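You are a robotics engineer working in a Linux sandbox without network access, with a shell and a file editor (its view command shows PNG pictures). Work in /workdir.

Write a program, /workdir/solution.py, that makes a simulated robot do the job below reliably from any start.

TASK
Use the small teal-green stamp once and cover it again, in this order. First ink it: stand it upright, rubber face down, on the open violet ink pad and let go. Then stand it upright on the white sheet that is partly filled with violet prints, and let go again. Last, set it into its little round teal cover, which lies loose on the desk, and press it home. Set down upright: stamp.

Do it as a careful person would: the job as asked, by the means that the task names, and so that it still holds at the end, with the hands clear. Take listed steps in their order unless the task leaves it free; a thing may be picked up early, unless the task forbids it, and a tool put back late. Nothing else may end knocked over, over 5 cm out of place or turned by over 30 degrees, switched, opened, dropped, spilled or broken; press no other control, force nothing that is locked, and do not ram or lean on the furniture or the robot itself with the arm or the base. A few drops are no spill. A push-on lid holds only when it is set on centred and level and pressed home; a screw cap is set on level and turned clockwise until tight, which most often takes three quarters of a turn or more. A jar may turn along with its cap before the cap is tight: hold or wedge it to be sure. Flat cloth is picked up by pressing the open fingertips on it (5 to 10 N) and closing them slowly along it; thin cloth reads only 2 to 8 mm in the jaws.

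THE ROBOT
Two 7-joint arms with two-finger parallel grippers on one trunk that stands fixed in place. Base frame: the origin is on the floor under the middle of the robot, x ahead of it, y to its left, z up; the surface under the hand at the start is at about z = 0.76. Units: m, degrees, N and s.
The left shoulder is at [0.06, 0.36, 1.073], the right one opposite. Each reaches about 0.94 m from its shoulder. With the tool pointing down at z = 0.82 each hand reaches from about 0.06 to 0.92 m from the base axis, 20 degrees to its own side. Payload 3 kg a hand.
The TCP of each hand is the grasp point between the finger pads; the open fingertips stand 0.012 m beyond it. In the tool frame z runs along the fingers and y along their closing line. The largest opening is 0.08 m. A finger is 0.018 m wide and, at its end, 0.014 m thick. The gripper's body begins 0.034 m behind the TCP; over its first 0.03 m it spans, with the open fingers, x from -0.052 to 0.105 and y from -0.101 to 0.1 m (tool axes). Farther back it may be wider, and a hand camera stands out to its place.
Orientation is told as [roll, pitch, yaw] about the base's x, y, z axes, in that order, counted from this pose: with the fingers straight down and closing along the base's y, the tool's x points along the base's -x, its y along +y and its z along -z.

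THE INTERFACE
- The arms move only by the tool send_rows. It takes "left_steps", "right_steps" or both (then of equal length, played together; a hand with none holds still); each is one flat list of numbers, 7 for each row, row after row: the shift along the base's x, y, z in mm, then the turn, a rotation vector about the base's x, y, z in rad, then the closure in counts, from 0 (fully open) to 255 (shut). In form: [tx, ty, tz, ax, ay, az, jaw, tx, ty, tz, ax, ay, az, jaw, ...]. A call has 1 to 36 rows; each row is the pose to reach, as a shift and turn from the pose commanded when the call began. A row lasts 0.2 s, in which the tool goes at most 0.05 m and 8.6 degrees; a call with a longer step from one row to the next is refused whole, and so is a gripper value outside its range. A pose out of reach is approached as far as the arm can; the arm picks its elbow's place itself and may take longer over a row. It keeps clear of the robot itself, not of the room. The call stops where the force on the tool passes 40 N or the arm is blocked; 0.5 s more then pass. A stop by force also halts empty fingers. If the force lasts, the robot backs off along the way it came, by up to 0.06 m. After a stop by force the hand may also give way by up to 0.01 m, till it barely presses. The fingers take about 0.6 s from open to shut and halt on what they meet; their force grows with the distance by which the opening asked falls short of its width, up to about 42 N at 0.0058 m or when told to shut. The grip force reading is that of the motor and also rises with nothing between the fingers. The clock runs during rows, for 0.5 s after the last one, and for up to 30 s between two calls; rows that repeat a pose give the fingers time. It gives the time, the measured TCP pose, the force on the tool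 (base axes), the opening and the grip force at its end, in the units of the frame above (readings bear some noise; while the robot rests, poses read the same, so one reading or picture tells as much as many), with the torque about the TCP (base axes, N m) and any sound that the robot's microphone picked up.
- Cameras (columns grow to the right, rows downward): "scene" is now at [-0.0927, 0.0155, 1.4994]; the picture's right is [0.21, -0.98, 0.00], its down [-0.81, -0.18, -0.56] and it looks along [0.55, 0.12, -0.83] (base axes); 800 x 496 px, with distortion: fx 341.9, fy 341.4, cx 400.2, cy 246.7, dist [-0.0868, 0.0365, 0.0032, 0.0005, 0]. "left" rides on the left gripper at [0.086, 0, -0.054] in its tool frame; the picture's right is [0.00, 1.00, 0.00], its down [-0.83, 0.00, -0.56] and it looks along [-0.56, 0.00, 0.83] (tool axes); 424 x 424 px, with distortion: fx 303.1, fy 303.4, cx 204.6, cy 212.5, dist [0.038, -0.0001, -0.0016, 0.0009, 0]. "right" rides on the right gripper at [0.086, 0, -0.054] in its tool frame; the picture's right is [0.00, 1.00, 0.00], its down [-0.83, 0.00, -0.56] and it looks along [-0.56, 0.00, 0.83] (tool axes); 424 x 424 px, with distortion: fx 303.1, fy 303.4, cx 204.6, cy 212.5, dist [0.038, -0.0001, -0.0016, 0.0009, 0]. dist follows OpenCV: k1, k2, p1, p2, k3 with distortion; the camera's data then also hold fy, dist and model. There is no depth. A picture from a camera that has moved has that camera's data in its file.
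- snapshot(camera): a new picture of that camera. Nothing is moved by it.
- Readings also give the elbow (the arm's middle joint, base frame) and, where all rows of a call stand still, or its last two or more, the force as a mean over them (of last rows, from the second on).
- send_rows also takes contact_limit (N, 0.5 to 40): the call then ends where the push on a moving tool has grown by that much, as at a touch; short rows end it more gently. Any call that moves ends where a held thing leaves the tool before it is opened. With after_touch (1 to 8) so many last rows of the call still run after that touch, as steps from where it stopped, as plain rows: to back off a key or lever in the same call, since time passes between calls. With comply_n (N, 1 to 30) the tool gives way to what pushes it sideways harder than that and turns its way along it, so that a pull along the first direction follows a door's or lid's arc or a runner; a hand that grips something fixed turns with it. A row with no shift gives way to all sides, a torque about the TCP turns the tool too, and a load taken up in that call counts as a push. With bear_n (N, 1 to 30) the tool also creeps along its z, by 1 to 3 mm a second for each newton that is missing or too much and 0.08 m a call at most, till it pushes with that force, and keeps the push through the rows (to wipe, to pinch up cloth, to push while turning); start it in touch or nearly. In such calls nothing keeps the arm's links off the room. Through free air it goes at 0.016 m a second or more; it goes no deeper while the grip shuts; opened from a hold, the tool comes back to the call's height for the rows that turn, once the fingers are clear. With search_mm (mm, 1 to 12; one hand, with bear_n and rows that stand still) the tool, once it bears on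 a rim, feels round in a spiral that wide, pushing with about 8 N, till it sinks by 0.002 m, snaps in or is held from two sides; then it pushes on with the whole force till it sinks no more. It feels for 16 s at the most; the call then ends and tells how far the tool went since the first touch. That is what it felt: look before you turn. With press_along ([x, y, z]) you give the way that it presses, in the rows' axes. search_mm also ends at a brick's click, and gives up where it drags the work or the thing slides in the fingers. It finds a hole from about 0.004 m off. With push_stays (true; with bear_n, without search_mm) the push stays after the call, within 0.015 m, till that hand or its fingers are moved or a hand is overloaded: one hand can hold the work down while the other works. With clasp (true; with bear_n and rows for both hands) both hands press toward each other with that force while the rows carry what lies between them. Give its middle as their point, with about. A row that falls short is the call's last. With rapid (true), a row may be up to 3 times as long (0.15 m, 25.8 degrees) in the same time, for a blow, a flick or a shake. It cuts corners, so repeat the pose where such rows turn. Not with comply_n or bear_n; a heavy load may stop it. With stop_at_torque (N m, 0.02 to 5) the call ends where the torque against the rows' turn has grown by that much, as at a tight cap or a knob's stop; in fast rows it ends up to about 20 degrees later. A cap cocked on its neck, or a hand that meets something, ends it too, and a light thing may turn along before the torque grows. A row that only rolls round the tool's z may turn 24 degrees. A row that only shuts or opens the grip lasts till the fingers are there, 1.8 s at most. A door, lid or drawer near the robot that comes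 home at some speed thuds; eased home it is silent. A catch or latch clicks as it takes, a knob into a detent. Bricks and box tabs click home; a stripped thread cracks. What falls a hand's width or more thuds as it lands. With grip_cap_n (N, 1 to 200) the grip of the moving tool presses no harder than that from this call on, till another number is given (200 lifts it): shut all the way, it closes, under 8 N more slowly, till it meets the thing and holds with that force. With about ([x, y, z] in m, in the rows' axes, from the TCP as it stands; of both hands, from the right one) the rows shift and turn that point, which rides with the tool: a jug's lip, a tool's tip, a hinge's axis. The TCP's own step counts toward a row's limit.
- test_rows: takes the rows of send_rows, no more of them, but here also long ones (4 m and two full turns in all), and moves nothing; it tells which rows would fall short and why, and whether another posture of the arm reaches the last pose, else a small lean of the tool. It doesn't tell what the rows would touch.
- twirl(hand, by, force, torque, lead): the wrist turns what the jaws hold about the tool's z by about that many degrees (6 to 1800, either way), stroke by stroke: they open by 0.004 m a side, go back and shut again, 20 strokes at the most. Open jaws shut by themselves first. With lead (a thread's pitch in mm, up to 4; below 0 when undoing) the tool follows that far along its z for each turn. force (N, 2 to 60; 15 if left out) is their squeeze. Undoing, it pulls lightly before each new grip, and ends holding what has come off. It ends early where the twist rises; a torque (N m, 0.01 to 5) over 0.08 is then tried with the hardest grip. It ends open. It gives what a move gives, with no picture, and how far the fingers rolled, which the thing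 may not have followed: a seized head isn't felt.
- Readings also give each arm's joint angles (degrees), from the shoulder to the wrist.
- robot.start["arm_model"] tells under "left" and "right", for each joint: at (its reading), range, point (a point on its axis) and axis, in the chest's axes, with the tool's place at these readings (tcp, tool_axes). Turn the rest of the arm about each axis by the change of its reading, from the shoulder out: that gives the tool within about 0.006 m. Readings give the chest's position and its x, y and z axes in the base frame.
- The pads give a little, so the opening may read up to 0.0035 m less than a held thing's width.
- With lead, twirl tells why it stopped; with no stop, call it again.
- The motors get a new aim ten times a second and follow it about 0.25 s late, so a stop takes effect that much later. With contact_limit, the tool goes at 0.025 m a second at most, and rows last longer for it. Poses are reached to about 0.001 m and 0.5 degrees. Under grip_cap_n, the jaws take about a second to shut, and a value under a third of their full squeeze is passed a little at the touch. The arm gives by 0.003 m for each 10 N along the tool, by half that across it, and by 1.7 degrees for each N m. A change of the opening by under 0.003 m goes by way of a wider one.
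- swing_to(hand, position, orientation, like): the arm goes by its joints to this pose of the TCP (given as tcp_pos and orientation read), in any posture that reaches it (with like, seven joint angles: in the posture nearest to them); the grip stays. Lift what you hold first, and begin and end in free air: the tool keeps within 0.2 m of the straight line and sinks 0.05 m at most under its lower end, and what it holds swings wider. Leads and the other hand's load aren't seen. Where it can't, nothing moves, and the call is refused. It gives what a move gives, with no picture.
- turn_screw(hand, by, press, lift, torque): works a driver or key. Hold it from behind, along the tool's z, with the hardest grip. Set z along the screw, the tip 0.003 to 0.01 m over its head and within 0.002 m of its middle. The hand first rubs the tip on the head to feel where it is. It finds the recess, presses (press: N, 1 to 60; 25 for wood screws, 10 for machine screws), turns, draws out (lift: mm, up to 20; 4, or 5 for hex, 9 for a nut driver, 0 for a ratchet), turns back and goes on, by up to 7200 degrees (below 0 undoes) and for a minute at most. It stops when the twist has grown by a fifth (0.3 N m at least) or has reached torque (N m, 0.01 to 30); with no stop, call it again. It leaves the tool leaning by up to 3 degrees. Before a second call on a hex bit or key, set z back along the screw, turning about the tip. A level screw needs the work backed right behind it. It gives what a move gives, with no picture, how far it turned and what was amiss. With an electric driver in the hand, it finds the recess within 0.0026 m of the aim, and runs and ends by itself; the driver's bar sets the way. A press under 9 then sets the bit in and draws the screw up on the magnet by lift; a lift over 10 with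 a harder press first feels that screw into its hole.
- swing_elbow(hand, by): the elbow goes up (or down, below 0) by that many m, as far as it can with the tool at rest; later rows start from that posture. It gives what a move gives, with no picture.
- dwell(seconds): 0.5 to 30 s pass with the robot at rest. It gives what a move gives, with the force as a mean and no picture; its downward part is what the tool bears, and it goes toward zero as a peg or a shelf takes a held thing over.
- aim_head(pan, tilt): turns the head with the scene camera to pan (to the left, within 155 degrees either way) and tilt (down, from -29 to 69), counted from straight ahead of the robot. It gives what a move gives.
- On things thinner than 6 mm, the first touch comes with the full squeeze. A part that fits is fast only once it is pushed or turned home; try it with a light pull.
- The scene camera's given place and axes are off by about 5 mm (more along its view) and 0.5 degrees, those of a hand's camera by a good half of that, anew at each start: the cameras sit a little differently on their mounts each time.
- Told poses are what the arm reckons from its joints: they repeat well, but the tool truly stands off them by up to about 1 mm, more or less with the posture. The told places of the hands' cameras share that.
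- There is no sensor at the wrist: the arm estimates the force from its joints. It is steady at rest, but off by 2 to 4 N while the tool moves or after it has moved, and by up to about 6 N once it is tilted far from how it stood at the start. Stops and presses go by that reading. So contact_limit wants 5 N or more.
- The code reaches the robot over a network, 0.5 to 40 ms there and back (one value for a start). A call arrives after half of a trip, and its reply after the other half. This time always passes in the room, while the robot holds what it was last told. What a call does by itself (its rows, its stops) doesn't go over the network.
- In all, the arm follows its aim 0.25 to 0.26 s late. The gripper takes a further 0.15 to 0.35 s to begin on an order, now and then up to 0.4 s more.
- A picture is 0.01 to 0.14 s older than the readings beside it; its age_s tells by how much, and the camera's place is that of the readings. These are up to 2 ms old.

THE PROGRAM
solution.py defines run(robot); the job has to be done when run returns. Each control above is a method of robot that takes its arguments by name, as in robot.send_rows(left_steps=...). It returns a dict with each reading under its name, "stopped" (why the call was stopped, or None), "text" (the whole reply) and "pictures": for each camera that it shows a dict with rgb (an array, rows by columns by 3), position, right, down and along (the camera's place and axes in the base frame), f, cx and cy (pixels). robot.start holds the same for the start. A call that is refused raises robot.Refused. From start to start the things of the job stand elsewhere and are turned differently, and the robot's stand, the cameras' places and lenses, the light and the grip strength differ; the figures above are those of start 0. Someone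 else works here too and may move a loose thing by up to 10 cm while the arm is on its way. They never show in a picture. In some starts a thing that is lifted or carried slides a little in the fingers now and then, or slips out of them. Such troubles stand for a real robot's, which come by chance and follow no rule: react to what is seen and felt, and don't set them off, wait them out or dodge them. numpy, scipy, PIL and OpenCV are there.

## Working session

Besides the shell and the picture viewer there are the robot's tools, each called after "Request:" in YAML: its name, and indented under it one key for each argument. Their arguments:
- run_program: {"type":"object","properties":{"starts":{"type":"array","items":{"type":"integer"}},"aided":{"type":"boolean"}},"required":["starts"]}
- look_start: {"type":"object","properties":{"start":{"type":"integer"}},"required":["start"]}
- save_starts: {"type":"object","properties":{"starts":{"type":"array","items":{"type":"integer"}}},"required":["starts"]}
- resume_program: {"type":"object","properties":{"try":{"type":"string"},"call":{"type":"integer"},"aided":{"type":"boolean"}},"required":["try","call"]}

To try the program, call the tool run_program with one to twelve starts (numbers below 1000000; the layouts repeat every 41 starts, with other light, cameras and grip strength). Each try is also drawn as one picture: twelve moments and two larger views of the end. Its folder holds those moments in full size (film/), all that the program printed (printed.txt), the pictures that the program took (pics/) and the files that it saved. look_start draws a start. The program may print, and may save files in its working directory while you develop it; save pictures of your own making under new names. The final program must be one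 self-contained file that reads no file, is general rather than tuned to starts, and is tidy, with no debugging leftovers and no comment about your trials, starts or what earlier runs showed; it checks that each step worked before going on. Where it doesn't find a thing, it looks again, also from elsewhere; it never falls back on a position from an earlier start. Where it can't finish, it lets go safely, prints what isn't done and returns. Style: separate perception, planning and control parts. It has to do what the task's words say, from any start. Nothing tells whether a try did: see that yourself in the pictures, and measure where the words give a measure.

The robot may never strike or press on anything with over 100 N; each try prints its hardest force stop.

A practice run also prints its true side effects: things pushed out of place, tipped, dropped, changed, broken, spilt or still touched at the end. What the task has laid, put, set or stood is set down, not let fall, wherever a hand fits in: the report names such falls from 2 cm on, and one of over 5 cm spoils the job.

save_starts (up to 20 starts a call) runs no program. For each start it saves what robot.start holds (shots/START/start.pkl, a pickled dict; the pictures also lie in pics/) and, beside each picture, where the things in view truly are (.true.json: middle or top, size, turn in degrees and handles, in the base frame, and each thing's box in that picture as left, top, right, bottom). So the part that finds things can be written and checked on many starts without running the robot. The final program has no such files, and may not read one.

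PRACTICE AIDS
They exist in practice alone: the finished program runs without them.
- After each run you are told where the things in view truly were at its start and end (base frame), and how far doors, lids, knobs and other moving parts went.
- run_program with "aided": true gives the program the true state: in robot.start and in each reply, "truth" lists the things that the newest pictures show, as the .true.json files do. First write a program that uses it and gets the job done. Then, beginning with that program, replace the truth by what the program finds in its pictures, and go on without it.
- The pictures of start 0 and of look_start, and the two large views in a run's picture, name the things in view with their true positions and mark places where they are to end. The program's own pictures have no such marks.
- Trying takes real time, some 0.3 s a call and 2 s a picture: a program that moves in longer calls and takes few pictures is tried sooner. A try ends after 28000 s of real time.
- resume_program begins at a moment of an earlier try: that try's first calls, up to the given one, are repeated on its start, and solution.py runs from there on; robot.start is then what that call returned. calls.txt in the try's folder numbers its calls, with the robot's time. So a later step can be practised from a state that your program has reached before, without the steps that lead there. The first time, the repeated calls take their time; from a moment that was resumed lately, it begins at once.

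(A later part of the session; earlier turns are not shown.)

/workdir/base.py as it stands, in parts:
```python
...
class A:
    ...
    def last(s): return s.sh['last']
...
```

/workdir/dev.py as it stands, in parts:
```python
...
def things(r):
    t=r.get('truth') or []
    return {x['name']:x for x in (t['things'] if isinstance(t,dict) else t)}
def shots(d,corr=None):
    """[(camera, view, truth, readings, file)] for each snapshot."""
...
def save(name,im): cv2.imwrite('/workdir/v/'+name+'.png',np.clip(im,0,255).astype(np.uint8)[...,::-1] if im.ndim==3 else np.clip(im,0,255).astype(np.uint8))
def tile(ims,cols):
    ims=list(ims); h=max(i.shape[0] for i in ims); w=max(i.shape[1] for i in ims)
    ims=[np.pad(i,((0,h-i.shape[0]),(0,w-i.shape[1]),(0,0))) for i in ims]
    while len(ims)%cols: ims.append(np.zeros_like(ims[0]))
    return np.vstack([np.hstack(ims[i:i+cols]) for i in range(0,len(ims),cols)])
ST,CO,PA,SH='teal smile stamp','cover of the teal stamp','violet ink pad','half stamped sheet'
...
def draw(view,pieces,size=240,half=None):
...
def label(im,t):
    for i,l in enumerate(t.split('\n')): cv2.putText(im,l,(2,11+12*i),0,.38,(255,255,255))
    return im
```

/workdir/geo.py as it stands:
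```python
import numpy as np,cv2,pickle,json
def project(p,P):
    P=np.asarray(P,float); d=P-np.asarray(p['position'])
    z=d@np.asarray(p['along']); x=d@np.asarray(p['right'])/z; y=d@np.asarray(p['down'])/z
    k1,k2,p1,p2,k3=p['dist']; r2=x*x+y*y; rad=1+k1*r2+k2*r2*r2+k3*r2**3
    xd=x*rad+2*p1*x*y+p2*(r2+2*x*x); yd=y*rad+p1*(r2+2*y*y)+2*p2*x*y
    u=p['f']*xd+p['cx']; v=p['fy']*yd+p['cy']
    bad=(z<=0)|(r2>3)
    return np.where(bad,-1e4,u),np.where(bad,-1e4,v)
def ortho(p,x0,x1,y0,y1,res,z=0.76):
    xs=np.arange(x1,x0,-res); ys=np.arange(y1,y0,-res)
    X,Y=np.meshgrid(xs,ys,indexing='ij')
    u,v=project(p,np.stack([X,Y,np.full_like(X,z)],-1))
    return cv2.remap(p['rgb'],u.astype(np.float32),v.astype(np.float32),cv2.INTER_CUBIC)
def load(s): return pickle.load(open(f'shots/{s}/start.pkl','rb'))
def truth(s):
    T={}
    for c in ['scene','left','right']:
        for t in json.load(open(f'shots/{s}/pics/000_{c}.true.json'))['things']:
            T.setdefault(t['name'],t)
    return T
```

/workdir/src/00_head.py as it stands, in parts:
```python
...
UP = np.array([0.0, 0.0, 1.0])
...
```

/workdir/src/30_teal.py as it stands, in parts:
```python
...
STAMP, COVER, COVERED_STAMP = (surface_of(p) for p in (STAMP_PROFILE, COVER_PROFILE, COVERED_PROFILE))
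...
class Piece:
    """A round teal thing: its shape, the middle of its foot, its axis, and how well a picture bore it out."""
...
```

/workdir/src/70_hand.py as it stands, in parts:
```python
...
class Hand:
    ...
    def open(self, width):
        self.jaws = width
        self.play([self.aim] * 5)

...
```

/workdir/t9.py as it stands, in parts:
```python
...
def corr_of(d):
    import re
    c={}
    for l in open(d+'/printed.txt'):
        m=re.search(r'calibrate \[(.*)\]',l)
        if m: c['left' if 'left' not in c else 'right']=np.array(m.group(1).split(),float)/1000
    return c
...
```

```bash
cd /workdir && head -48 runs/013_start0/printed.txt | cut -c1-170; cat > t13.py <<'EOF'
from t9 import *
# crops round the stamp: run dir, call numbers
def bycall(d):
    S=shots(d,corr_of(d)); log=pickle.load(open(d+'/log.pkl','rb')); idx=[i for i,(n,_,_) in enumerate(log) if n=='snapshot']
    return dict(zip(idx,S))
if __name__=='__main__':
    ims=[]
    for a in sys.argv[1:]:
        d,calls=a.split(':'); B=bycall('runs/'+d)
        for c in map(int,calls.split(',')):
            s=B[c]; T=s[2][ST]; p=Piece(STAMP,np.array(T['centre'])-0.02*UP,UP)
            ims.append(label(draw(s[1],[p],300),d[4:]+' %d'%c))
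    save('a',tile(ims,6))
EOF
python3 t13.py 013_start2:37,40,43,45,63,68 013_start4:37,40,43,45,48,51,64,67,71 013_start1:40,45,48
```

```text
   13 find sheet True [ 549.3 -210.1  760. ]
   21 calibrate [ 1.7 -2.6  2.2  2.9  3.6 -5.4]
   21 find pad True [494.3 128.9 772. ]
   21 find cover True [561.7  17.9 762. ] sup 1.00 err [ 0.7 -0.1 -0.1] true tilt 0
   21 find stamp True [794.5  75.5 760. ] tilt 0 sup 1.00 err [-0.5  0.5 -0.4] true tilt 0
   21 plan_carry left pitch 0 yaw 15>15 z 0.816 cost 17
   23 find stamp True [794.8  74.7 760. ] tilt 0 sup 0.98 err [-0.2 -0.3 -0.4] true tilt 0
   26 find stamp True [794.7  74.6 760. ] tilt 0 sup 0.88 err [-0.3 -0.4 -0.4] true tilt 0
   29 look_holding foot [-0.3  0.3 30.9] axis [ 0.6 -0.4] sup 0.90 open 18.5 z -0.4 tilt 0.3 err [-0.1 -0.6 -0.7] true tilt 0
   32 look_holding foot [-0.5  0.2 31. ] axis [ 0.8 -0.8] sup 0.91 open 18.5 z 26.0 tilt 1.4 err [ 0.7 -0.  -0.3] true tilt 1
   32 find pad True [492.3 128.9 772. ]
   34 look_holding foot [-0.5  0.1 30.8] axis [ 0.7 -0.3] sup 0.89 open 18.5 z 18.2 tilt 1.0 err [-0.2  0.2 -1.2] true tilt 1
   [35 send_rows] stopped in row 10 (left hand): the force on the tool changed by as much as was asked; the 
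   35 touch_down True z 42.9 F [1.2, 0.4, -0.5]
   36 look_holding foot [-0.5  0.1 30.9] axis [ 0.6 -0.4] sup 0.49 open 18.5 z 12.0 tilt 1.0 err [-0.  -0.1 -0.3] true tilt 1
   39 find stamp False
On the way to the violet ink pad: the stamp is not seen standing on the violet ink pad.
   42 find stamp False
   44 find stamp False
   46 find stamp True [492.1 132.7 775.7] tilt 99 sup 0.61 err [  0.9 -14.7 -19.5] true tilt 0
   46 plan_carry left pitch 0 yaw -90>-90 z 0.816 cost 4
   48 find stamp True [492.2 128.2 772. ] tilt 0 sup 0.63 err [ 0.2  0.2 -0.4] true tilt 0
   51 find stamp True [492.2 127.7 772. ] tilt 0 sup 0.72 err [ 0.2 -0.3 -0.4] true tilt 0
   54 look_holding foot [ 0.2  0.2 30.4] axis [-0.3  0.2] sup 0.62 open 18.5 z 12.2 tilt 0.6 err [ 0.8  0.1 -0.1] true tilt 0
   56 look_holding foot [-0.7  0.3 32. ] axis [ 0.5 -1. ] sup 0.69 open 18.5 z 23.6 tilt 1.2 err [ 0.6 -0.6 -1.7] true tilt 1
   56 find pad True [494.3 128.9 772. ]
   58 look_holding foot [-0.5 -0.  30.7] axis [0.3 0.4] sup 0.69 open 18.5 z 19.0 tilt 0.9 err [ 0.5 -0.5 -1.4] true tilt 1
   60 look_holding foot [-0.6  0.1 31.9] axis [ 0.5 -1. ] sup 0.72 open 18.5 z 17.1 tilt 1.1 err [ 0.5 -1.  -2.2] true tilt 1
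   [61 send_rows] stopped in row 10 (left hand): the force on the tool changed by as much as was asked; the 
   61 touch_down True z 42.5 F [-0.1, 0.9, 0.1]
   62 look_holding foot [-0.4  0.  30.6] axis [0.3 0.4] sup 0.64 open 18.5 z 11.9 tilt 0.8 err [-0.2 -0.2 -0.5] true tilt 0
   65 find stamp True [494.8 128.9 772. ] tilt 0 sup 0.64 err [ 0.8 -0.1 -0.4] true tilt 0
Done: ink the stamp.
   65 plan_carry left pitch 0 yaw -90>-90 z 0.816 cost 9
   67 find stamp True [494.7 128.9 772. ] tilt 0 sup 0.75 err [ 0.7 -0.1 -0.4] true tilt 0
   70 find stamp True [494.8 128.6 772. ] tilt 0 sup 0.73 err [ 0.8 -0.4 -0.4] true tilt 0
   73 look_holding foot [ 0.2  0.1 29.5] axis [0.1 0.2] sup 0.54 open 18.7 z 12.2 tilt 0.1 err [ 0.6 -0.4 -0.2] true tilt 0
   76 look_holding foot [ 0.8  0.2 29.4] axis [-0.5  0.2] sup 0.89 open 18.7 z 26.6 tilt 0.7 err [ 0.7 -0.  -0.7] true tilt 0
   76 find sheet True [ 549.3 -210.1  760. ]
   78 look_holding foot [ 0.7  0.2 29.4] axis [-0.4  0.1] sup 0.83 open 18.7 z 6.2 tilt 0.6 err [ 0.5  0.1 -0.1] true tilt 0
   [79 send_rows] stopped in row 11 (left hand): the force on the tool changed by as much as was asked; the 
   79 touch_down True z 29.2 F [0.8, 1.9, -0.1]
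   80 look_holding foot [ 0.5  0.  29.4] axis [-0.2  0.5] sup 0.85 open 18.7 z -0.2 tilt 0.8 err [-0.1 -0.3 -0.5] true tilt 0
   83 find stamp True [ 549.3 -210.2  760. ] tilt 0 sup 0.91 err [ 0.3 -0.2 -0.4] true tilt 0
Done: stamp the sheet.
   83 plan_carry left pitch 0 yaw -90>-90 z 0.816 cost 7
   85 find stamp True [ 549.3 -210.3  760. ] tilt 0 sup 0.93 err [ 0.3 -0.3 -0.4] true tilt 0
   88 find stamp True [ 549.6 -210.6  760. ] tilt 0 sup 0.87 err [ 0.6 -0.6 -0.4] true tilt 0
```

View /workdir/v/a.png

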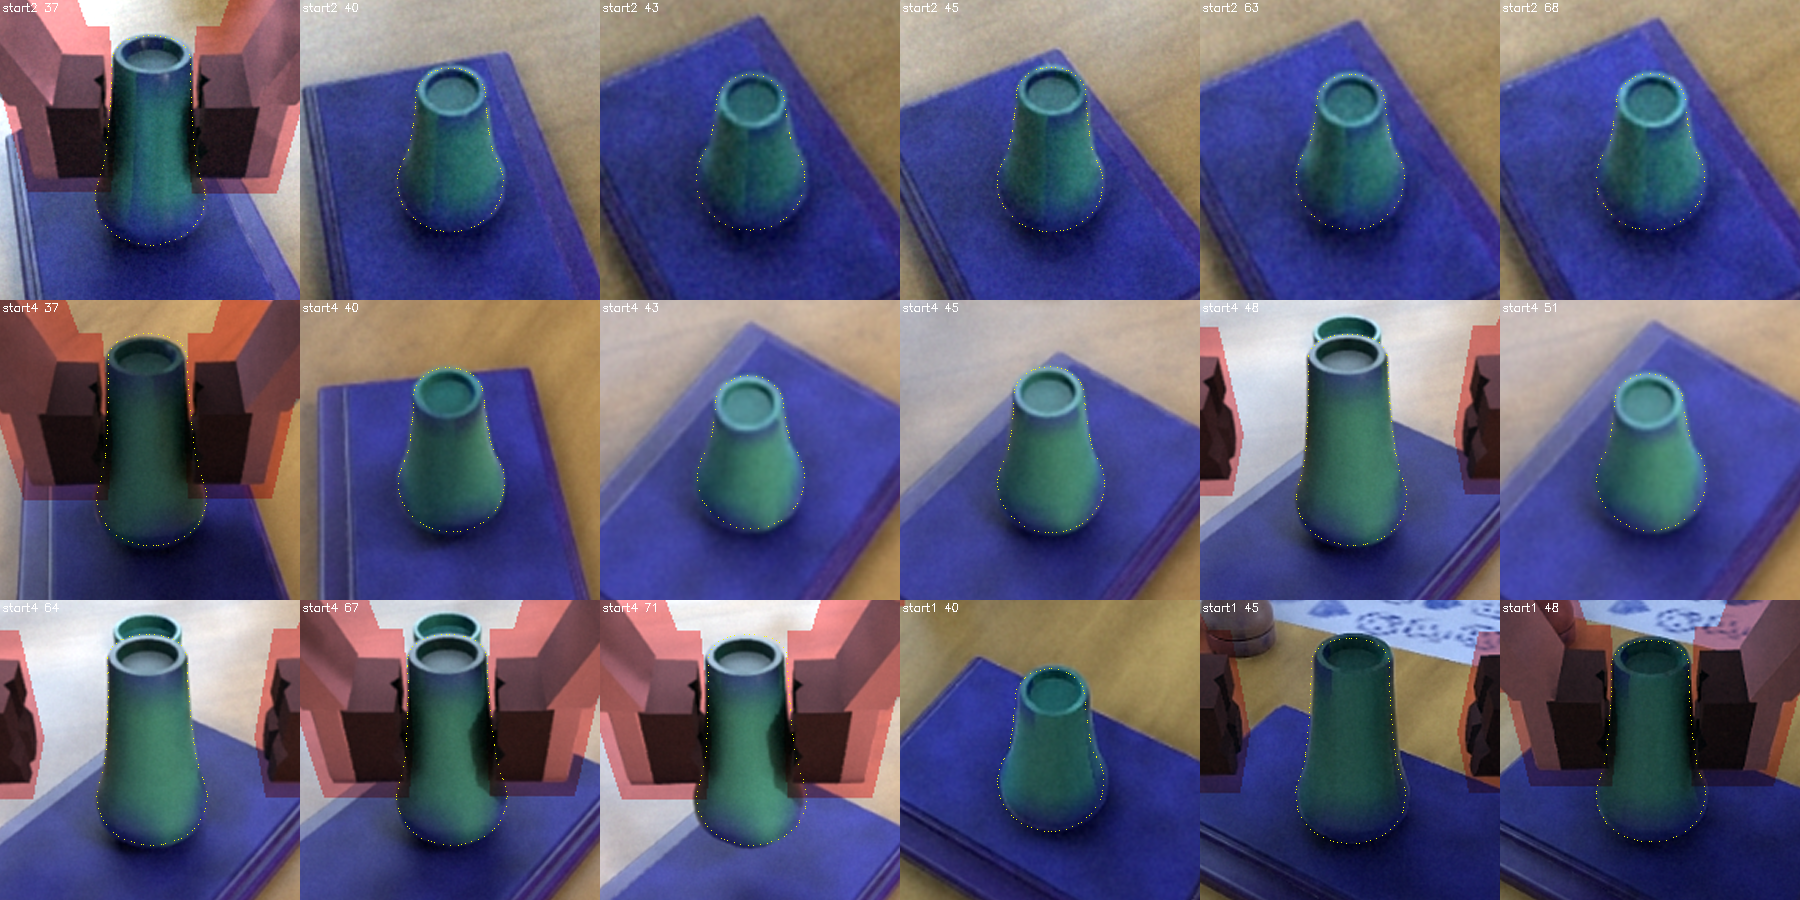

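```bash
cd /workdir && cat > moves.py <<'EOF'
import sys,pickle,numpy as np
from dev import things
for d in sys.argv[1:]:
    log=pickle.load(open(d+'/log.pkl','rb')); last={}; print(d)
    for i,(n,k,r) in enumerate(log):
        if 'left_tcp_pos' in r: R=r
        for name,t in things(r).items():
            c=np.array(t['centre'])
            if name in last and np.linalg.norm(c-last[name][0])>0.004 and not (name=='teal smile stamp' and min(np.linalg.norm(c-R[h+'_tcp_pos']) for h in ('left','right'))<0.03):
                print('  ',last[name][1],'->',i,n,name,last[name][0],c,t.get('tilt'),'tcp',R['left_tcp_pos'],'t',R['time'])
            last[name]=(c,i)
EOF
python3 moves.py runs/013_* runs/011_*
```

```text
runs/013_start0
   78 -> 79 send_rows half stamped sheet [ 0.623 -0.191  0.76 ] [ 0.644 -0.185  0.76 ] None tcp [0.5498, -0.2117, 0.7892] t 141.9
   80 -> 81 send_rows half stamped sheet [ 0.645 -0.185  0.76 ] [ 0.655 -0.184  0.76 ] None tcp [0.5496, -0.2107, 0.7894] t 144.0
runs/013_start1
runs/013_start2
runs/013_start4
runs/011_start0
   88 -> 89 send_rows half stamped sheet [ 0.623 -0.191  0.76 ] [ 0.63  -0.193  0.76 ] None tcp [0.5508, -0.2121, 0.7904] t 142.0
```

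```bash
cd /workdir && python3 - <<'EOF'
from t13 import *
B=bycall('runs/013_start0'); ims=[label(B[c][1].rgb[::-1,::-1].copy()*1.2,str(c)) for c in (76,78,80,83,85,88,91,94)]
save('a',tile(ims,4))
log=pickle.load(open('runs/013_start0/log.pkl','rb'))
for i in range(77,94):
    n,k,r=log[i]; t=things(r).get(SH); s=things(r).get(ST)
    print(i,n,r.get('time'),r.get('left_tcp_pos'),r.get('left_ft_force'),t and (t['centre'],t['own_corners'],t['top_z']),s and s['centre'])
print(log[79][2]['text'][:900])
EOF
```

```text
77 send_rows 138.9 [0.5493, -0.2104, 0.7956] [0.3, 1.9, 0.3] ([0.623, -0.191, 0.76], [[0.463, -0.105, 0.76], [0.489, -0.314, 0.76], [0.784, -0.277, 0.76], [0.758, -0.069, 0.761]], 0.761) [0.549, -0.21, 0.786]
78 snapshot None None None ([0.623, -0.191, 0.76], [[0.463, -0.105, 0.76], [0.489, -0.314, 0.76], [0.784, -0.277, 0.76], [0.758, -0.069, 0.761]], 0.761) [0.549, -0.21, 0.786]
79 send_rows 141.9 [0.5498, -0.2117, 0.7892] [0.8, 1.9, -0.1] ([0.644, -0.185, 0.76], [[0.479, -0.109, 0.76], [0.517, -0.316, 0.76], [0.809, -0.262, 0.76], [0.771, -0.055, 0.761]], 0.761) [0.55, -0.211, 0.78]
80 snapshot None None None ([0.645, -0.185, 0.76], [[0.48, -0.109, 0.76], [0.518, -0.316, 0.76], [0.81, -0.261, 0.76], [0.772, -0.055, 0.761]], 0.761) [0.55, -0.211, 0.78]
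81 send_rows 144.0 [0.5496, -0.2107, 0.7894] [1.2, 1.5, -0.7] ([0.655, -0.184, 0.76], [[0.49, -0.107, 0.76], [0.528, -0.314, 0.76], [0.82, -0.26, 0.76], [0.782, -0.053, 0.761]], 0.761) [0.549, -0.21, 0.78]
82 send_rows 146.1 [0.5493, -0.2108, 0.8443] [0.6, 0.7, 0.8] ([0.655, -0.184, 0.76], [[0.49, -0.107, 0.76], [0.528, -0.314, 0.76], [0.82, -0.26, 0.76], [0.782, -0.053, 0.761]], 0.761) [0.549, -0.21, 0.78]
83 snapshot None None None ([0.655, -0.184, 0.76], [[0.49, -0.107, 0.76], [0.528, -0.314, 0.76], [0.82, -0.26, 0.76], [0.782, -0.053, 0.761]], 0.761) [0.549, -0.21, 0.78]
84 send_rows 148.9 [0.5495, -0.2106, 0.8446] [1.0, 0.2, 0.4] ([0.655, -0.184, 0.76], [[0.49, -0.107, 0.76], [0.528, -0.314, 0.76], [0.82, -0.26, 0.76], [0.782, -0.053, 0.761]], 0.761) [0.549, -0.21, 0.78]
85 snapshot None None None ([0.655, -0.184, 0.76], [[0.49, -0.107, 0.76], [0.528, -0.314, 0.76], [0.82, -0.26, 0.76], [0.782, -0.053, 0.761]], 0.761) [0.549, -0.21, 0.78]
86 send_rows 150.7 [0.5496, -0.2101, 0.8199] [0.3, 0.2, 0.9] ([0.655, -0.184, 0.76], [[0.49, -0.107, 0.76], [0.528, -0.314, 0.76], [0.82, -0.26, 0.76], [0.782, -0.053, 0.761]], 0.761) [0.549, -0.21, 0.78]
87 send_rows 154.0 [0.5492, -0.2102, 0.7903] [0.1, 0.3, 1.4] ([0.655, -0.184, 0.76], [[0.49, -0.107, 0.76], [0.528, -0.314, 0.76], [0.82, -0.26, 0.76], [0.782, -0.053, 0.761]], 0.761) [0.549, -0.21, 0.78]
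88 snapshot None None None ([0.655, -0.184, 0.76], [[0.49, -0.107, 0.76], [0.528, -0.314, 0.76], [0.82, -0.26, 0.76], [0.782, -0.053, 0.761]], 0.761) [0.549, -0.21, 0.78]
89 send_rows 155.6 [0.5492, -0.2102, 0.7903] [0.1, 0.3, 1.5] ([0.655, -0.184, 0.76], [[0.49, -0.107, 0.76], [0.528, -0.314, 0.76], [0.82, -0.26, 0.76], [0.782, -0.053, 0.761]], 0.761) [0.549, -0.21, 0.78]
90 send_rows 158.7 [0.5498, -0.2108, 0.7903] [0.4, 0.7, 0.9] ([0.655, -0.184, 0.76], [[0.49, -0.107, 0.76], [0.528, -0.314, 0.76], [0.82, -0.26, 0.76], [0.782, -0.053, 0.761]], 0.761) [0.55, -0.209, 0.78]
91 snapshot None None None ([0.655, -0.184, 0.76], [[0.49, -0.107, 0.76], [0.528, -0.314, 0.76], [0.82, -0.26, 0.76], [0.782, -0.053, 0.761]], 0.761) [0.55, -0.209, 0.78]
92 send_rows 163.4 [0.5618, 0.0118, 0.8156] [0.1, -0.4, -0.1] ([0.655, -0.184, 0.76], [[0.49, -0.107, 0.76], [0.528, -0.314, 0.76], [0.82, -0.26, 0.76], [0.782, -0.053, 0.761]], 0.761) [0.562, 0.013, 0.806]
93 send_rows 164.5 [0.5617, 0.0115, 0.8155] [0.3, -0.4, 0.1] ([0.655, -0.184, 0.76], [[0.49, -0.107, 0.76], [0.528, -0.314, 0.76], [0.82, -0.26, 0.76], [0.782, -0.053, 0.761]], 0.761) [0.562, 0.013, 0.806]
time: 141.9
left_tcp_pos: [0.5498, -0.2117, 0.7892]
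left_orientation: [-0.3, 0.0, -90.1]
left_ft_force: [0.8, 1.9, -0.1]
left_torque: [-0.09, 0.32, -0.05]
left_opening: 0.0187
left_gripper_force: 24.3
left_joint angles: [45.8, 58.5, 5.1, 69.7, -5.3, 52.2, -38.3]
left_elbow: [0.2719, 0.1311, 1.1679]
right_tcp_pos: [0.4195, -0.4992, 1.1028]
right_orientation: [0.0, 0.0, 0.0]
right_ft_force: [1.4, 0.9, -1.4]
right_torque: [-0.12, 0.08, -0.05]
right_opening: 0.0799
right_gripper_force: 0.1
right_joint angles: [-6.8, -30.9, -12.7, 143.6, -7.1, 66.9, -15.0]
right_elbow: [-0.035, -0.367, 1.3851]
left joints allow a turn about the tool's z of: [190.0, -170.0]
chest position: [-0.0001, 0.0001, 1.0729]
chest axes: [[1.0, 0.0, 0.0], [0.0, 1.0, 0.0], [0.0, 0.0, 1.0]]
head pan, tilt: [12.3, 56.1]
stopped in row 11 (left hand): the force on the tool changed by as much as was asked; the commanded pose 
```

View /workdir/v/a.png

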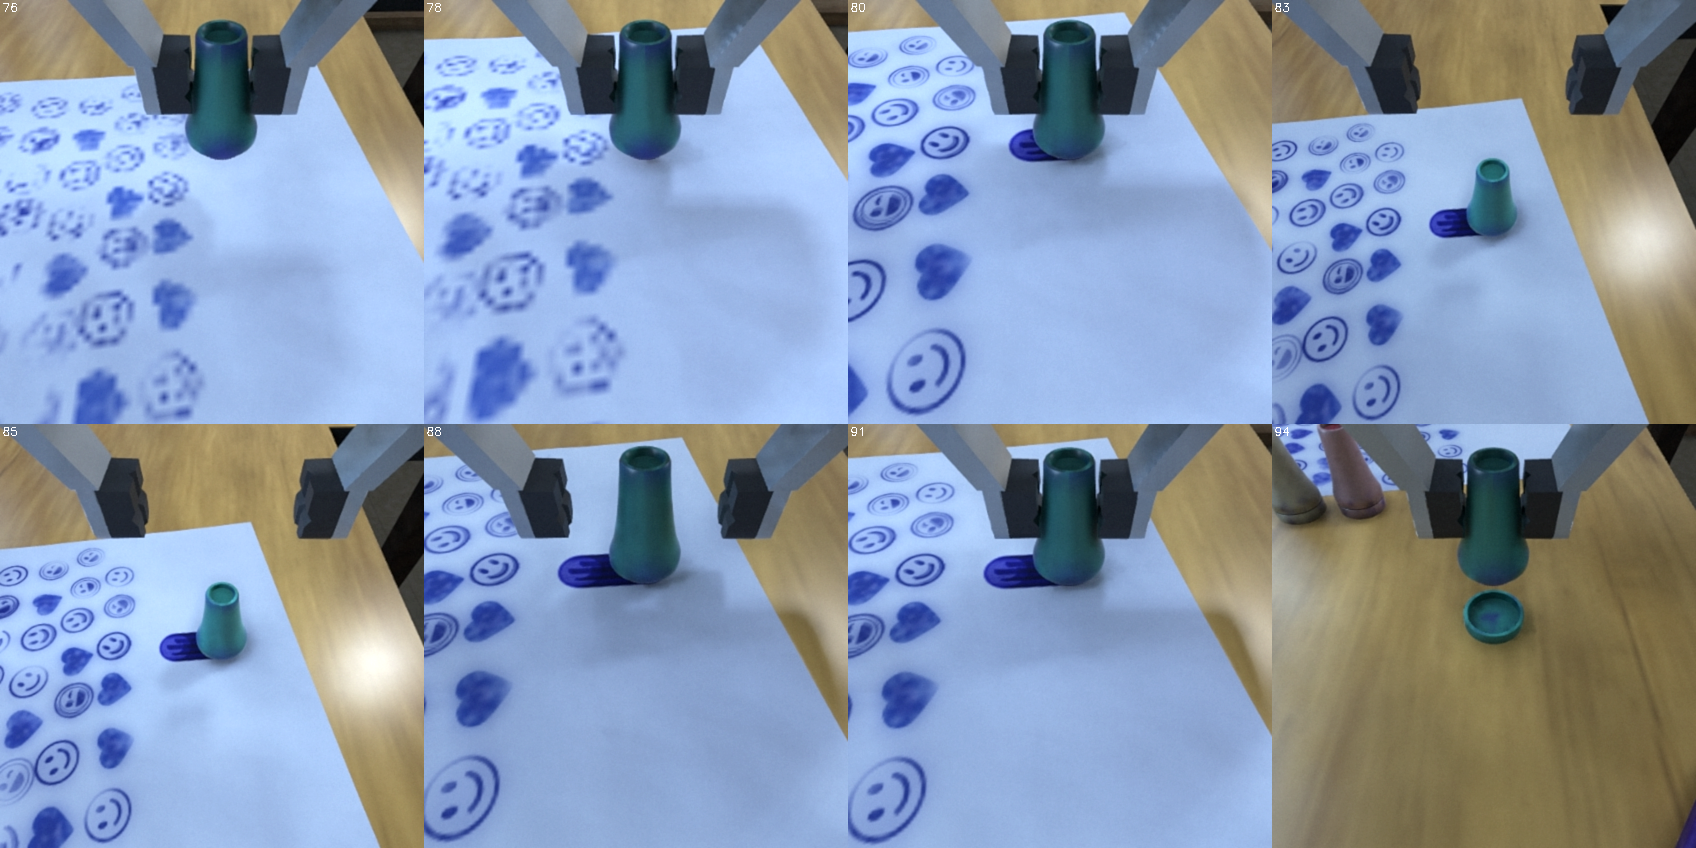

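```bash
cd /workdir && cat > solution.py <<'EOF'
import numpy as np
def run(robot):
    T={}
    def send(rows,**k):
        r=robot.send_rows(left_steps=[float(v) for row in rows for v in (*row[:3],0,0,0,row[3])],**k)
        t=r.get('truth') or []
        for x in (t['things'] if isinstance(t,dict) else t): T[x['name']]=x
        return r
    def show(tag,r): print(tag,r['time'],r['left_tcp_pos'],r['left_ft_force'],T['half stamped sheet']['centre'][:2],T['teal smile stamp']['foot_top_z'][0],r['stopped'] and 'stop')
    for spot in ((0,0),(0,25),(-20,0),(0,-25),(120,0)):
        r=send([(spot[0]*k/6,spot[1]*k/6,0,255) for k in range(1,7)]+[(*spot,0,255)]*2); show('spot',r)
        r=send([(0,0,-k,255) for k in (1,2,3,4,4.5,4.5)]); d=4.5
        for k in range(9):
            r=send([(0,0,-0.5,255)]*2); d+=0.5; show(' %.1f'%d,r)
        r=send([(0,0,d,255)]*4)
    r=send([(-20*k,10*k,8*k,255) for k in range(1,5)]+[(-80,40,32,255)]*3); robot.snapshot(camera='left')
EOF
```

```text
(no output)
```

Request:
resume_program:
  try: "runs/013_start0"
  call: 77
  aided: true

```text
start 0: the program ran to its end; ended at 209 s after 62 calls; force stops 0; side effects: stamped sheet was pushed out of place; teal stamp is still touched; picture: runs/014_start0/film.png
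truly, at the start (base frame, m): teal smile stamp middle [0.795, 0.075, 0.78], turned -137.0 degrees; violet ink pad middle [0.493, 0.129, 0.766], turned -41.0 degrees; half stamped sheet middle [0.623, -0.191, 0.76], its own corners [[0.463, -0.105, 0.76], [0.489, -0.314, 0.76], [0.784, -0.277, 0.76], [0.758, -0.069, 0.761]], 100% lying open; cover of the teal stamp middle [0.561, 0.018, 0.763], turned 39.0 degrees; pink wink stamp middle [0.638, -0.065, 0.782], turned -50.0 degrees; cream heart stamp middle [0.671, -0.059, 0.782], turned -100.0 degrees; cover of the pink stamp middle [0.638, -0.065, 0.763], turned -50.0 degrees; cover of the cream stamp middle [0.671, -0.059, 0.763], turned -100.0 degrees; lid of the violet ink pad middle [0.7, 0.2, 0.766], turned -90.0 degrees
truly, at the end (base frame, m): teal smile stamp middle [0.545, -0.169, 0.818], turned -137.0 degrees; violet ink pad middle [0.494, 0.128, 0.766], turned -41.0 degrees; half stamped sheet middle [0.727, -0.179, 0.76], its own corners [[0.554, -0.123, 0.76], [0.616, -0.323, 0.76], [0.9, -0.235, 0.76], [0.837, -0.034, 0.761]], 100% lying open; cover of the teal stamp middle [0.561, 0.018, 0.763], turned 39.0 degrees; pink wink stamp middle [0.638, -0.065, 0.782], turned -50.0 degrees; cream heart stamp middle [0.671, -0.059, 0.782], turned -100.0 degrees; lid of the red ink pad middle [0.54, -0.73, 0.77], turned -86.0 degrees; red ink pad middle [0.54, -0.728, 0.766], turned -86.0 degrees
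2] [0.0, 1.1, 5.4] [0.686, -0.185] 0.76 None
 9.0 164.6 [0.5498, -0.1865, 0.7891] [-0.4, 1.7, 7.1] [0.688, -0.185] 0.76 None
spot 168.1 [0.5299, -0.1861, 0.7957] [0.5, 1.4, 1.2] [0.682, -0.184] 0.766 None
 5.0 170.7 [0.5298, -0.186, 0.7901] [0.7, 1.5, 1.2] [0.682, -0.184] 0.761 None
 5.5 171.7 [0.5298, -0.1861, 0.7902] [0.7, 1.7, 1.2] [0.682, -0.184] 0.761 None
 6.0 172.6 [0.53, -0.1863, 0.7894] [0.6, 1.3, 1.9] [0.69, -0.184] 0.76 None
 6.5 173.5 [0.5301, -0.1863, 0.7893] [0.7, 1.3, 1.8] [0.692, -0.184] 0.76 None
 7.0 174.4 [0.5301, -0.1863, 0.7893] [0.8, 1.4, 4.0] [0.692, -0.184] 0.76 None
 7.5 175.4 [0.5301, -0.1863, 0.7893] [0.9, 1.3, 4.0] [0.692, -0.184] 0.76 None
 8.0 176.3 [0.5302, -0.1864, 0.7893] [0.0, 1.9, 5.8] [0.692, -0.184] 0.76 None
 8.5 177.2 [0.5302, -0.1865, 0.7893] [0.2, 1.8, 5.7] [0.692, -0.184] 0.76 None
 9.0 178.2 [0.5302, -0.1864, 0.7893] [0.5, 0.2, 6.9] [0.692, -0.184] 0.76 None
spot 181.6 [0.5299, -0.2108, 0.7955] [0.8, 1.2, 0.0] [0.692, -0.184] 0.766 None
 5.0 184.3 [0.5298, -0.2105, 0.7902] [1.0, 0.5, 0.0] [0.692, -0.184] 0.761 None
 5.5 185.2 [0.5298, -0.2106, 0.7903] [0.9, 0.7, -0.2] [0.692, -0.184] 0.761 None
 6.0 186.1 [0.5295, -0.2108, 0.7893] [0.6, 0.7, 0.8] [0.692, -0.184] 0.76 None
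 6.5 187.1 [0.5295, -0.2108, 0.7893] [0.7, 0.8, 0.8] [0.692, -0.184] 0.76 None
 7.0 188.0 [0.5295, -0.2108, 0.7893] [0.5, 1.0, 2.5] [0.692, -0.184] 0.76 None
 7.5 188.9 [0.5295, -0.2108, 0.7893] [0.6, 0.7, 2.7] [0.692, -0.184] 0.76 None
 8.0 189.8 [0.5296, -0.2109, 0.7893] [0.0, 1.4, 4.3] [0.692, -0.184] 0.76 None
 8.5 190.8 [0.5296, -0.211, 0.7893] [0.1, 1.3, 4.4] [0.692, -0.184] 0.76 None
 9.0 191.7 [0.5298, -0.2111, 0.7893] [-0.4, 1.9, 6.1] [0.692, -0.184] 0.76 None
spot 194.7 [0.6258, -0.2106, 0.7955] [1.1, 0.1, 0.1] [0.692, -0.184] 0.766 None
 5.0 197.3 [0.6252, -0.2102, 0.7905] [0.7, -0.2, 0.1] [0.692, -0.184] 0.761 None
 5.5 198.2 [0.6252, -0.2101, 0.7903] [0.7, -0.1, 0.0] [0.692, -0.184] 0.761 None
 6.0 199.2 [0.6252, -0.2101, 0.7896] [0.0, -0.2, 1.0] [0.695, -0.184] 0.76 None
 6.5 200.1 [0.6252, -0.21, 0.7896] [0.3, -0.1, 0.2] [0.712, -0.182] 0.76 None
 7.0 201.0 [0.6253, -0.21, 0.7894] [0.1, 0.1, 2.0] [0.727, -0.179] 0.76 None
 7.5 201.9 [0.6253, -0.21, 0.7894] [0.3, 0.3, 2.3] [0.727, -0.179] 0.76 None
 8.0 203.1 [0.6256, -0.2101, 0.7894] [-0.2, 0.3, 3.0] [0.727, -0.179] 0.76 None
 8.5 204.2 [0.6256, -0.2101, 0.7894] [-0.2, 0.3, 3.0] [0.727, -0.179] 0.76 None
 9.0 205.2 [0.6254, -0.21, 0.7894] [-0.4, 0.1, 5.6] [0.727, -0.179] 0.76 None
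```

```bash
cd /workdir && head -22 runs/014_start0/printed.txt; ls runs/014_start0/pics
```

```text
spot 141.0 [0.5491, -0.2106, 0.7955] [0.3, 1.8, 0.1] [0.623, -0.191] 0.766 None
 5.0 143.7 [0.5494, -0.2113, 0.7902] [1.2, 2.0, -0.2] [0.623, -0.191] 0.761 None
 5.5 144.6 [0.5494, -0.2113, 0.7903] [1.1, 2.0, -0.1] [0.623, -0.191] 0.761 None
 6.0 145.5 [0.5494, -0.2115, 0.7893] [1.1, 2.0, 0.8] [0.623, -0.191] 0.76 None
 6.5 146.4 [0.5494, -0.2114, 0.7893] [1.1, 1.9, 0.5] [0.623, -0.191] 0.76 None
 7.0 147.4 [0.5493, -0.2117, 0.7893] [0.8, 1.5, 2.8] [0.643, -0.189] 0.76 None
 7.5 148.3 [0.5494, -0.2116, 0.7893] [0.9, 1.4, 3.1] [0.648, -0.187] 0.76 None
 8.0 149.2 [0.5495, -0.2118, 0.7893] [0.4, 2.0, 4.7] [0.648, -0.187] 0.76 None
 8.5 150.2 [0.5495, -0.2118, 0.7893] [0.5, 1.9, 4.7] [0.648, -0.187] 0.76 None
 9.0 151.1 [0.5495, -0.2117, 0.7893] [0.7, 0.8, 6.1] [0.65, -0.187] 0.76 None
spot 154.5 [0.55, -0.186, 0.7956] [0.1, 0.6, 1.4] [0.649, -0.188] 0.766 None
 5.0 157.2 [0.5497, -0.1859, 0.79] [0.3, 0.8, 0.7] [0.649, -0.188] 0.761 None
 5.5 158.1 [0.5497, -0.1859, 0.7901] [0.3, 0.8, 0.6] [0.649, -0.188] 0.761 None
 6.0 159.1 [0.5495, -0.1862, 0.7893] [0.0, 0.8, 1.9] [0.659, -0.188] 0.76 None
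 6.5 160.0 [0.5495, -0.1862, 0.7894] [0.1, 0.8, 1.6] [0.672, -0.187] 0.76 None
 7.0 160.9 [0.5495, -0.1864, 0.7892] [0.3, 0.7, 3.3] [0.687, -0.186] 0.76 None
 7.5 161.8 [0.5495, -0.1863, 0.7892] [0.4, 0.7, 3.5] [0.686, -0.185] 0.76 None
 8.0 162.8 [0.5496, -0.1864, 0.7892] [0.1, 1.3, 5.5] [0.686, -0.185] 0.76 None
 8.5 163.7 [0.5496, -0.1864, 0.7892] [0.0, 1.1, 5.4] [0.686, -0.185] 0.76 None
 9.0 164.6 [0.5498, -0.1865, 0.7891] [-0.4, 1.7, 7.1] [0.688, -0.185] 0.76 None
spot 168.1 [0.5299, -0.1861, 0.7957] [0.5, 1.4, 1.2] [0.682, -0.184] 0.766 None
 5.0 170.7 [0.5298, -0.186, 0.7901] [0.7, 1.5, 1.2] [0.682, -0.184] 0.761 None
165_left.json
165_left.png
```

```bash
cd /workdir && cat > solution.py <<'EOF'
import numpy as np, time
def run(robot):
    T={}
    def send(rows,**k):
        r=robot.send_rows(left_steps=[float(v) for row in rows for v in (*row[:3],0,0,0,row[3])],**k)
        t=r.get('truth') or []
        for x in (t['things'] if isinstance(t,dict) else t): T[x['name']]=x
        return r
    def show(tag,r): print(tag,r['left_tcp_pos'][2],r['left_ft_force'][2],T['half stamped sheet']['centre'][:2],T['teal smile stamp']['foot_top_z'][0],T['teal smile stamp']['tilt'],end=' | ')
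    for spot,d in (((0,0),10),((0,25),10),((0,25),5),((-25,0),11),((0,-25),9),((0,-25),12),((0,-25),10),((25,0),4),((0,-25),10)):
        r=send([(spot[0]*k/3,spot[1]*k/3,0,255) for k in range(1,4)]+[(*spot,0,255)]*2); z0=r['left_tcp_pos'][2]; f0=T['teal smile stamp']['foot_top_z'][0]
        r=send([(0,0,-d/2,255),(0,0,-d,255)]); show('\nd%d'%d,r)
        r=send([(0,0,0,96)]*5); show('open',r)
        r=send([(0,0,d-6,96)]*3)
        r=send([(0,0,0,255)]*7); show('grip',r)
        r=send([(0,0,6,255)]*3); show('lift',r)
    r=send([(10*k,10*k,12*k,255) for k in range(1,5)]+[(40,40,48,255)]*3); robot.snapshot(camera='left')
EOF
```

```text
(no output)
```

Request:
resume_program:
  try: "runs/013_start0"
  call: 77
  aided: true

```text
start 0: the program ran to its end; ended at 232 s after 56 calls; force stops 0; side effects: teal stamp is still touched; picture: runs/015_start0/film.png
truly, at the start (base frame, m): teal smile stamp middle [0.795, 0.075, 0.78], turned -137.0 degrees; violet ink pad middle [0.493, 0.129, 0.766], turned -41.0 degrees; half stamped sheet middle [0.623, -0.191, 0.76], its own corners [[0.463, -0.105, 0.76], [0.489, -0.314, 0.76], [0.784, -0.277, 0.76], [0.758, -0.069, 0.761]], 100% lying open; cover of the teal stamp middle [0.561, 0.018, 0.763], turned 39.0 degrees; pink wink stamp middle [0.638, -0.065, 0.782], turned -50.0 degrees; cream heart stamp middle [0.671, -0.059, 0.782], turned -100.0 degrees; cover of the pink stamp middle [0.638, -0.065, 0.763], turned -50.0 degrees; cover of the cream stamp middle [0.671, -0.059, 0.763], turned -100.0 degrees; lid of the violet ink pad middle [0.7, 0.2, 0.766], turned -90.0 degrees
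truly, at the end (base frame, m): teal smile stamp middle [0.589, -0.223, 0.835], turned -121.0 degrees; violet ink pad middle [0.494, 0.128, 0.766], turned -41.0 degrees; half stamped sheet middle [0.671, -0.184, 0.76], its own corners [[0.51, -0.1, 0.76], [0.538, -0.308, 0.76], [0.832, -0.268, 0.76], [0.804, -0.06, 0.761]], 100% lying open; cover of the teal stamp middle [0.561, 0.018, 0.763], turned 39.0 degrees; pink wink stamp middle [0.638, -0.065, 0.782], turned -50.0 degrees; cream heart stamp middle [0.671, -0.059, 0.782], turned -100.0 degrees; lid of the red ink pad middle [0.54, -0.73, 0.77], turned -86.0 degrees; red ink pad middle [0.54, -0.728, 0.766], turned -86.0 degrees

d10 0.7892 5.9 [0.631, -0.191] 0.76 0 | open 0.7895 -0.2 [0.629, -0.19] 0.76 0 | grip 0.7894 0.4 [0.629, -0.19] 0.76 1 | lift 0.7953 0.0 [0.629, -0.19] 0.766 1 | 
d10 0.789 7.4 [0.643, -0.192] 0.76 1 | open 0.7891 1.1 [0.645, -0.192] 0.76 0 | grip 0.7891 1.1 [0.645, -0.192] 0.76 0 | lift 0.7948 0.9 [0.645, -0.192] 0.766 0 | 
d5 0.7902 0.5 [0.645, -0.192] 0.761 0 | open 0.7902 0.4 [0.645, -0.192] 0.76 0 | grip 0.7892 0.7 [0.645, -0.192] 0.76 0 | lift 0.7954 0.1 [0.645, -0.192] 0.767 0 | 
d11 0.7887 7.8 [0.648, -0.193] 0.76 0 | open 0.789 0.9 [0.649, -0.193] 0.76 0 | grip 0.7891 -0.1 [0.649, -0.193] 0.76 0 | lift 0.7957 -0.3 [0.649, -0.193] 0.767 0 | 
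d9 0.7887 3.6 [0.649, -0.193] 0.76 0 | open 0.7866 -0.1 [0.648, -0.193] 0.76 0 | grip 0.7892 -0.3 [0.648, -0.193] 0.76 0 | lift 0.7952 -0.9 [0.648, -0.193] 0.767 0 | 
d12 0.7885 7.3 [0.653, -0.191] 0.76 0 | open 0.7887 -0.4 [0.649, -0.191] 0.759 4 | grip 0.7896 -0.7 [0.65, -0.191] 0.76 2 | lift 0.7954 -0.6 [0.65, -0.191] 0.765 2 | 
d10 0.7893 6.6 [0.664, -0.187] 0.76 2 | open 0.7894 -0.4 [0.667, -0.186] 0.76 1 | grip 0.7894 -0.1 [0.667, -0.186] 0.76 0 | lift 0.7952 -0.6 [0.667, -0.186] 0.766 0 | 
d4 0.7913 0.5 [0.667, -0.186] 0.762 0 | open 0.7912 0.6 [0.667, -0.186] 0.76 0 | grip 0.7893 1.2 [0.667, -0.186] 0.76 0 | lift 0.7953 1.0 [0.667, -0.186] 0.766 0 | 
d10 0.7888 6.7 [0.67, -0.185] 0.76 0 | open 0.789 1.1 [0.671, -0.184] 0.76 0 | grip 0.789 0.5 [0.671, -0.184] 0.76 0 | lift 0.7954 0.1 [0.671, -0.184] 0.767 0 |
```

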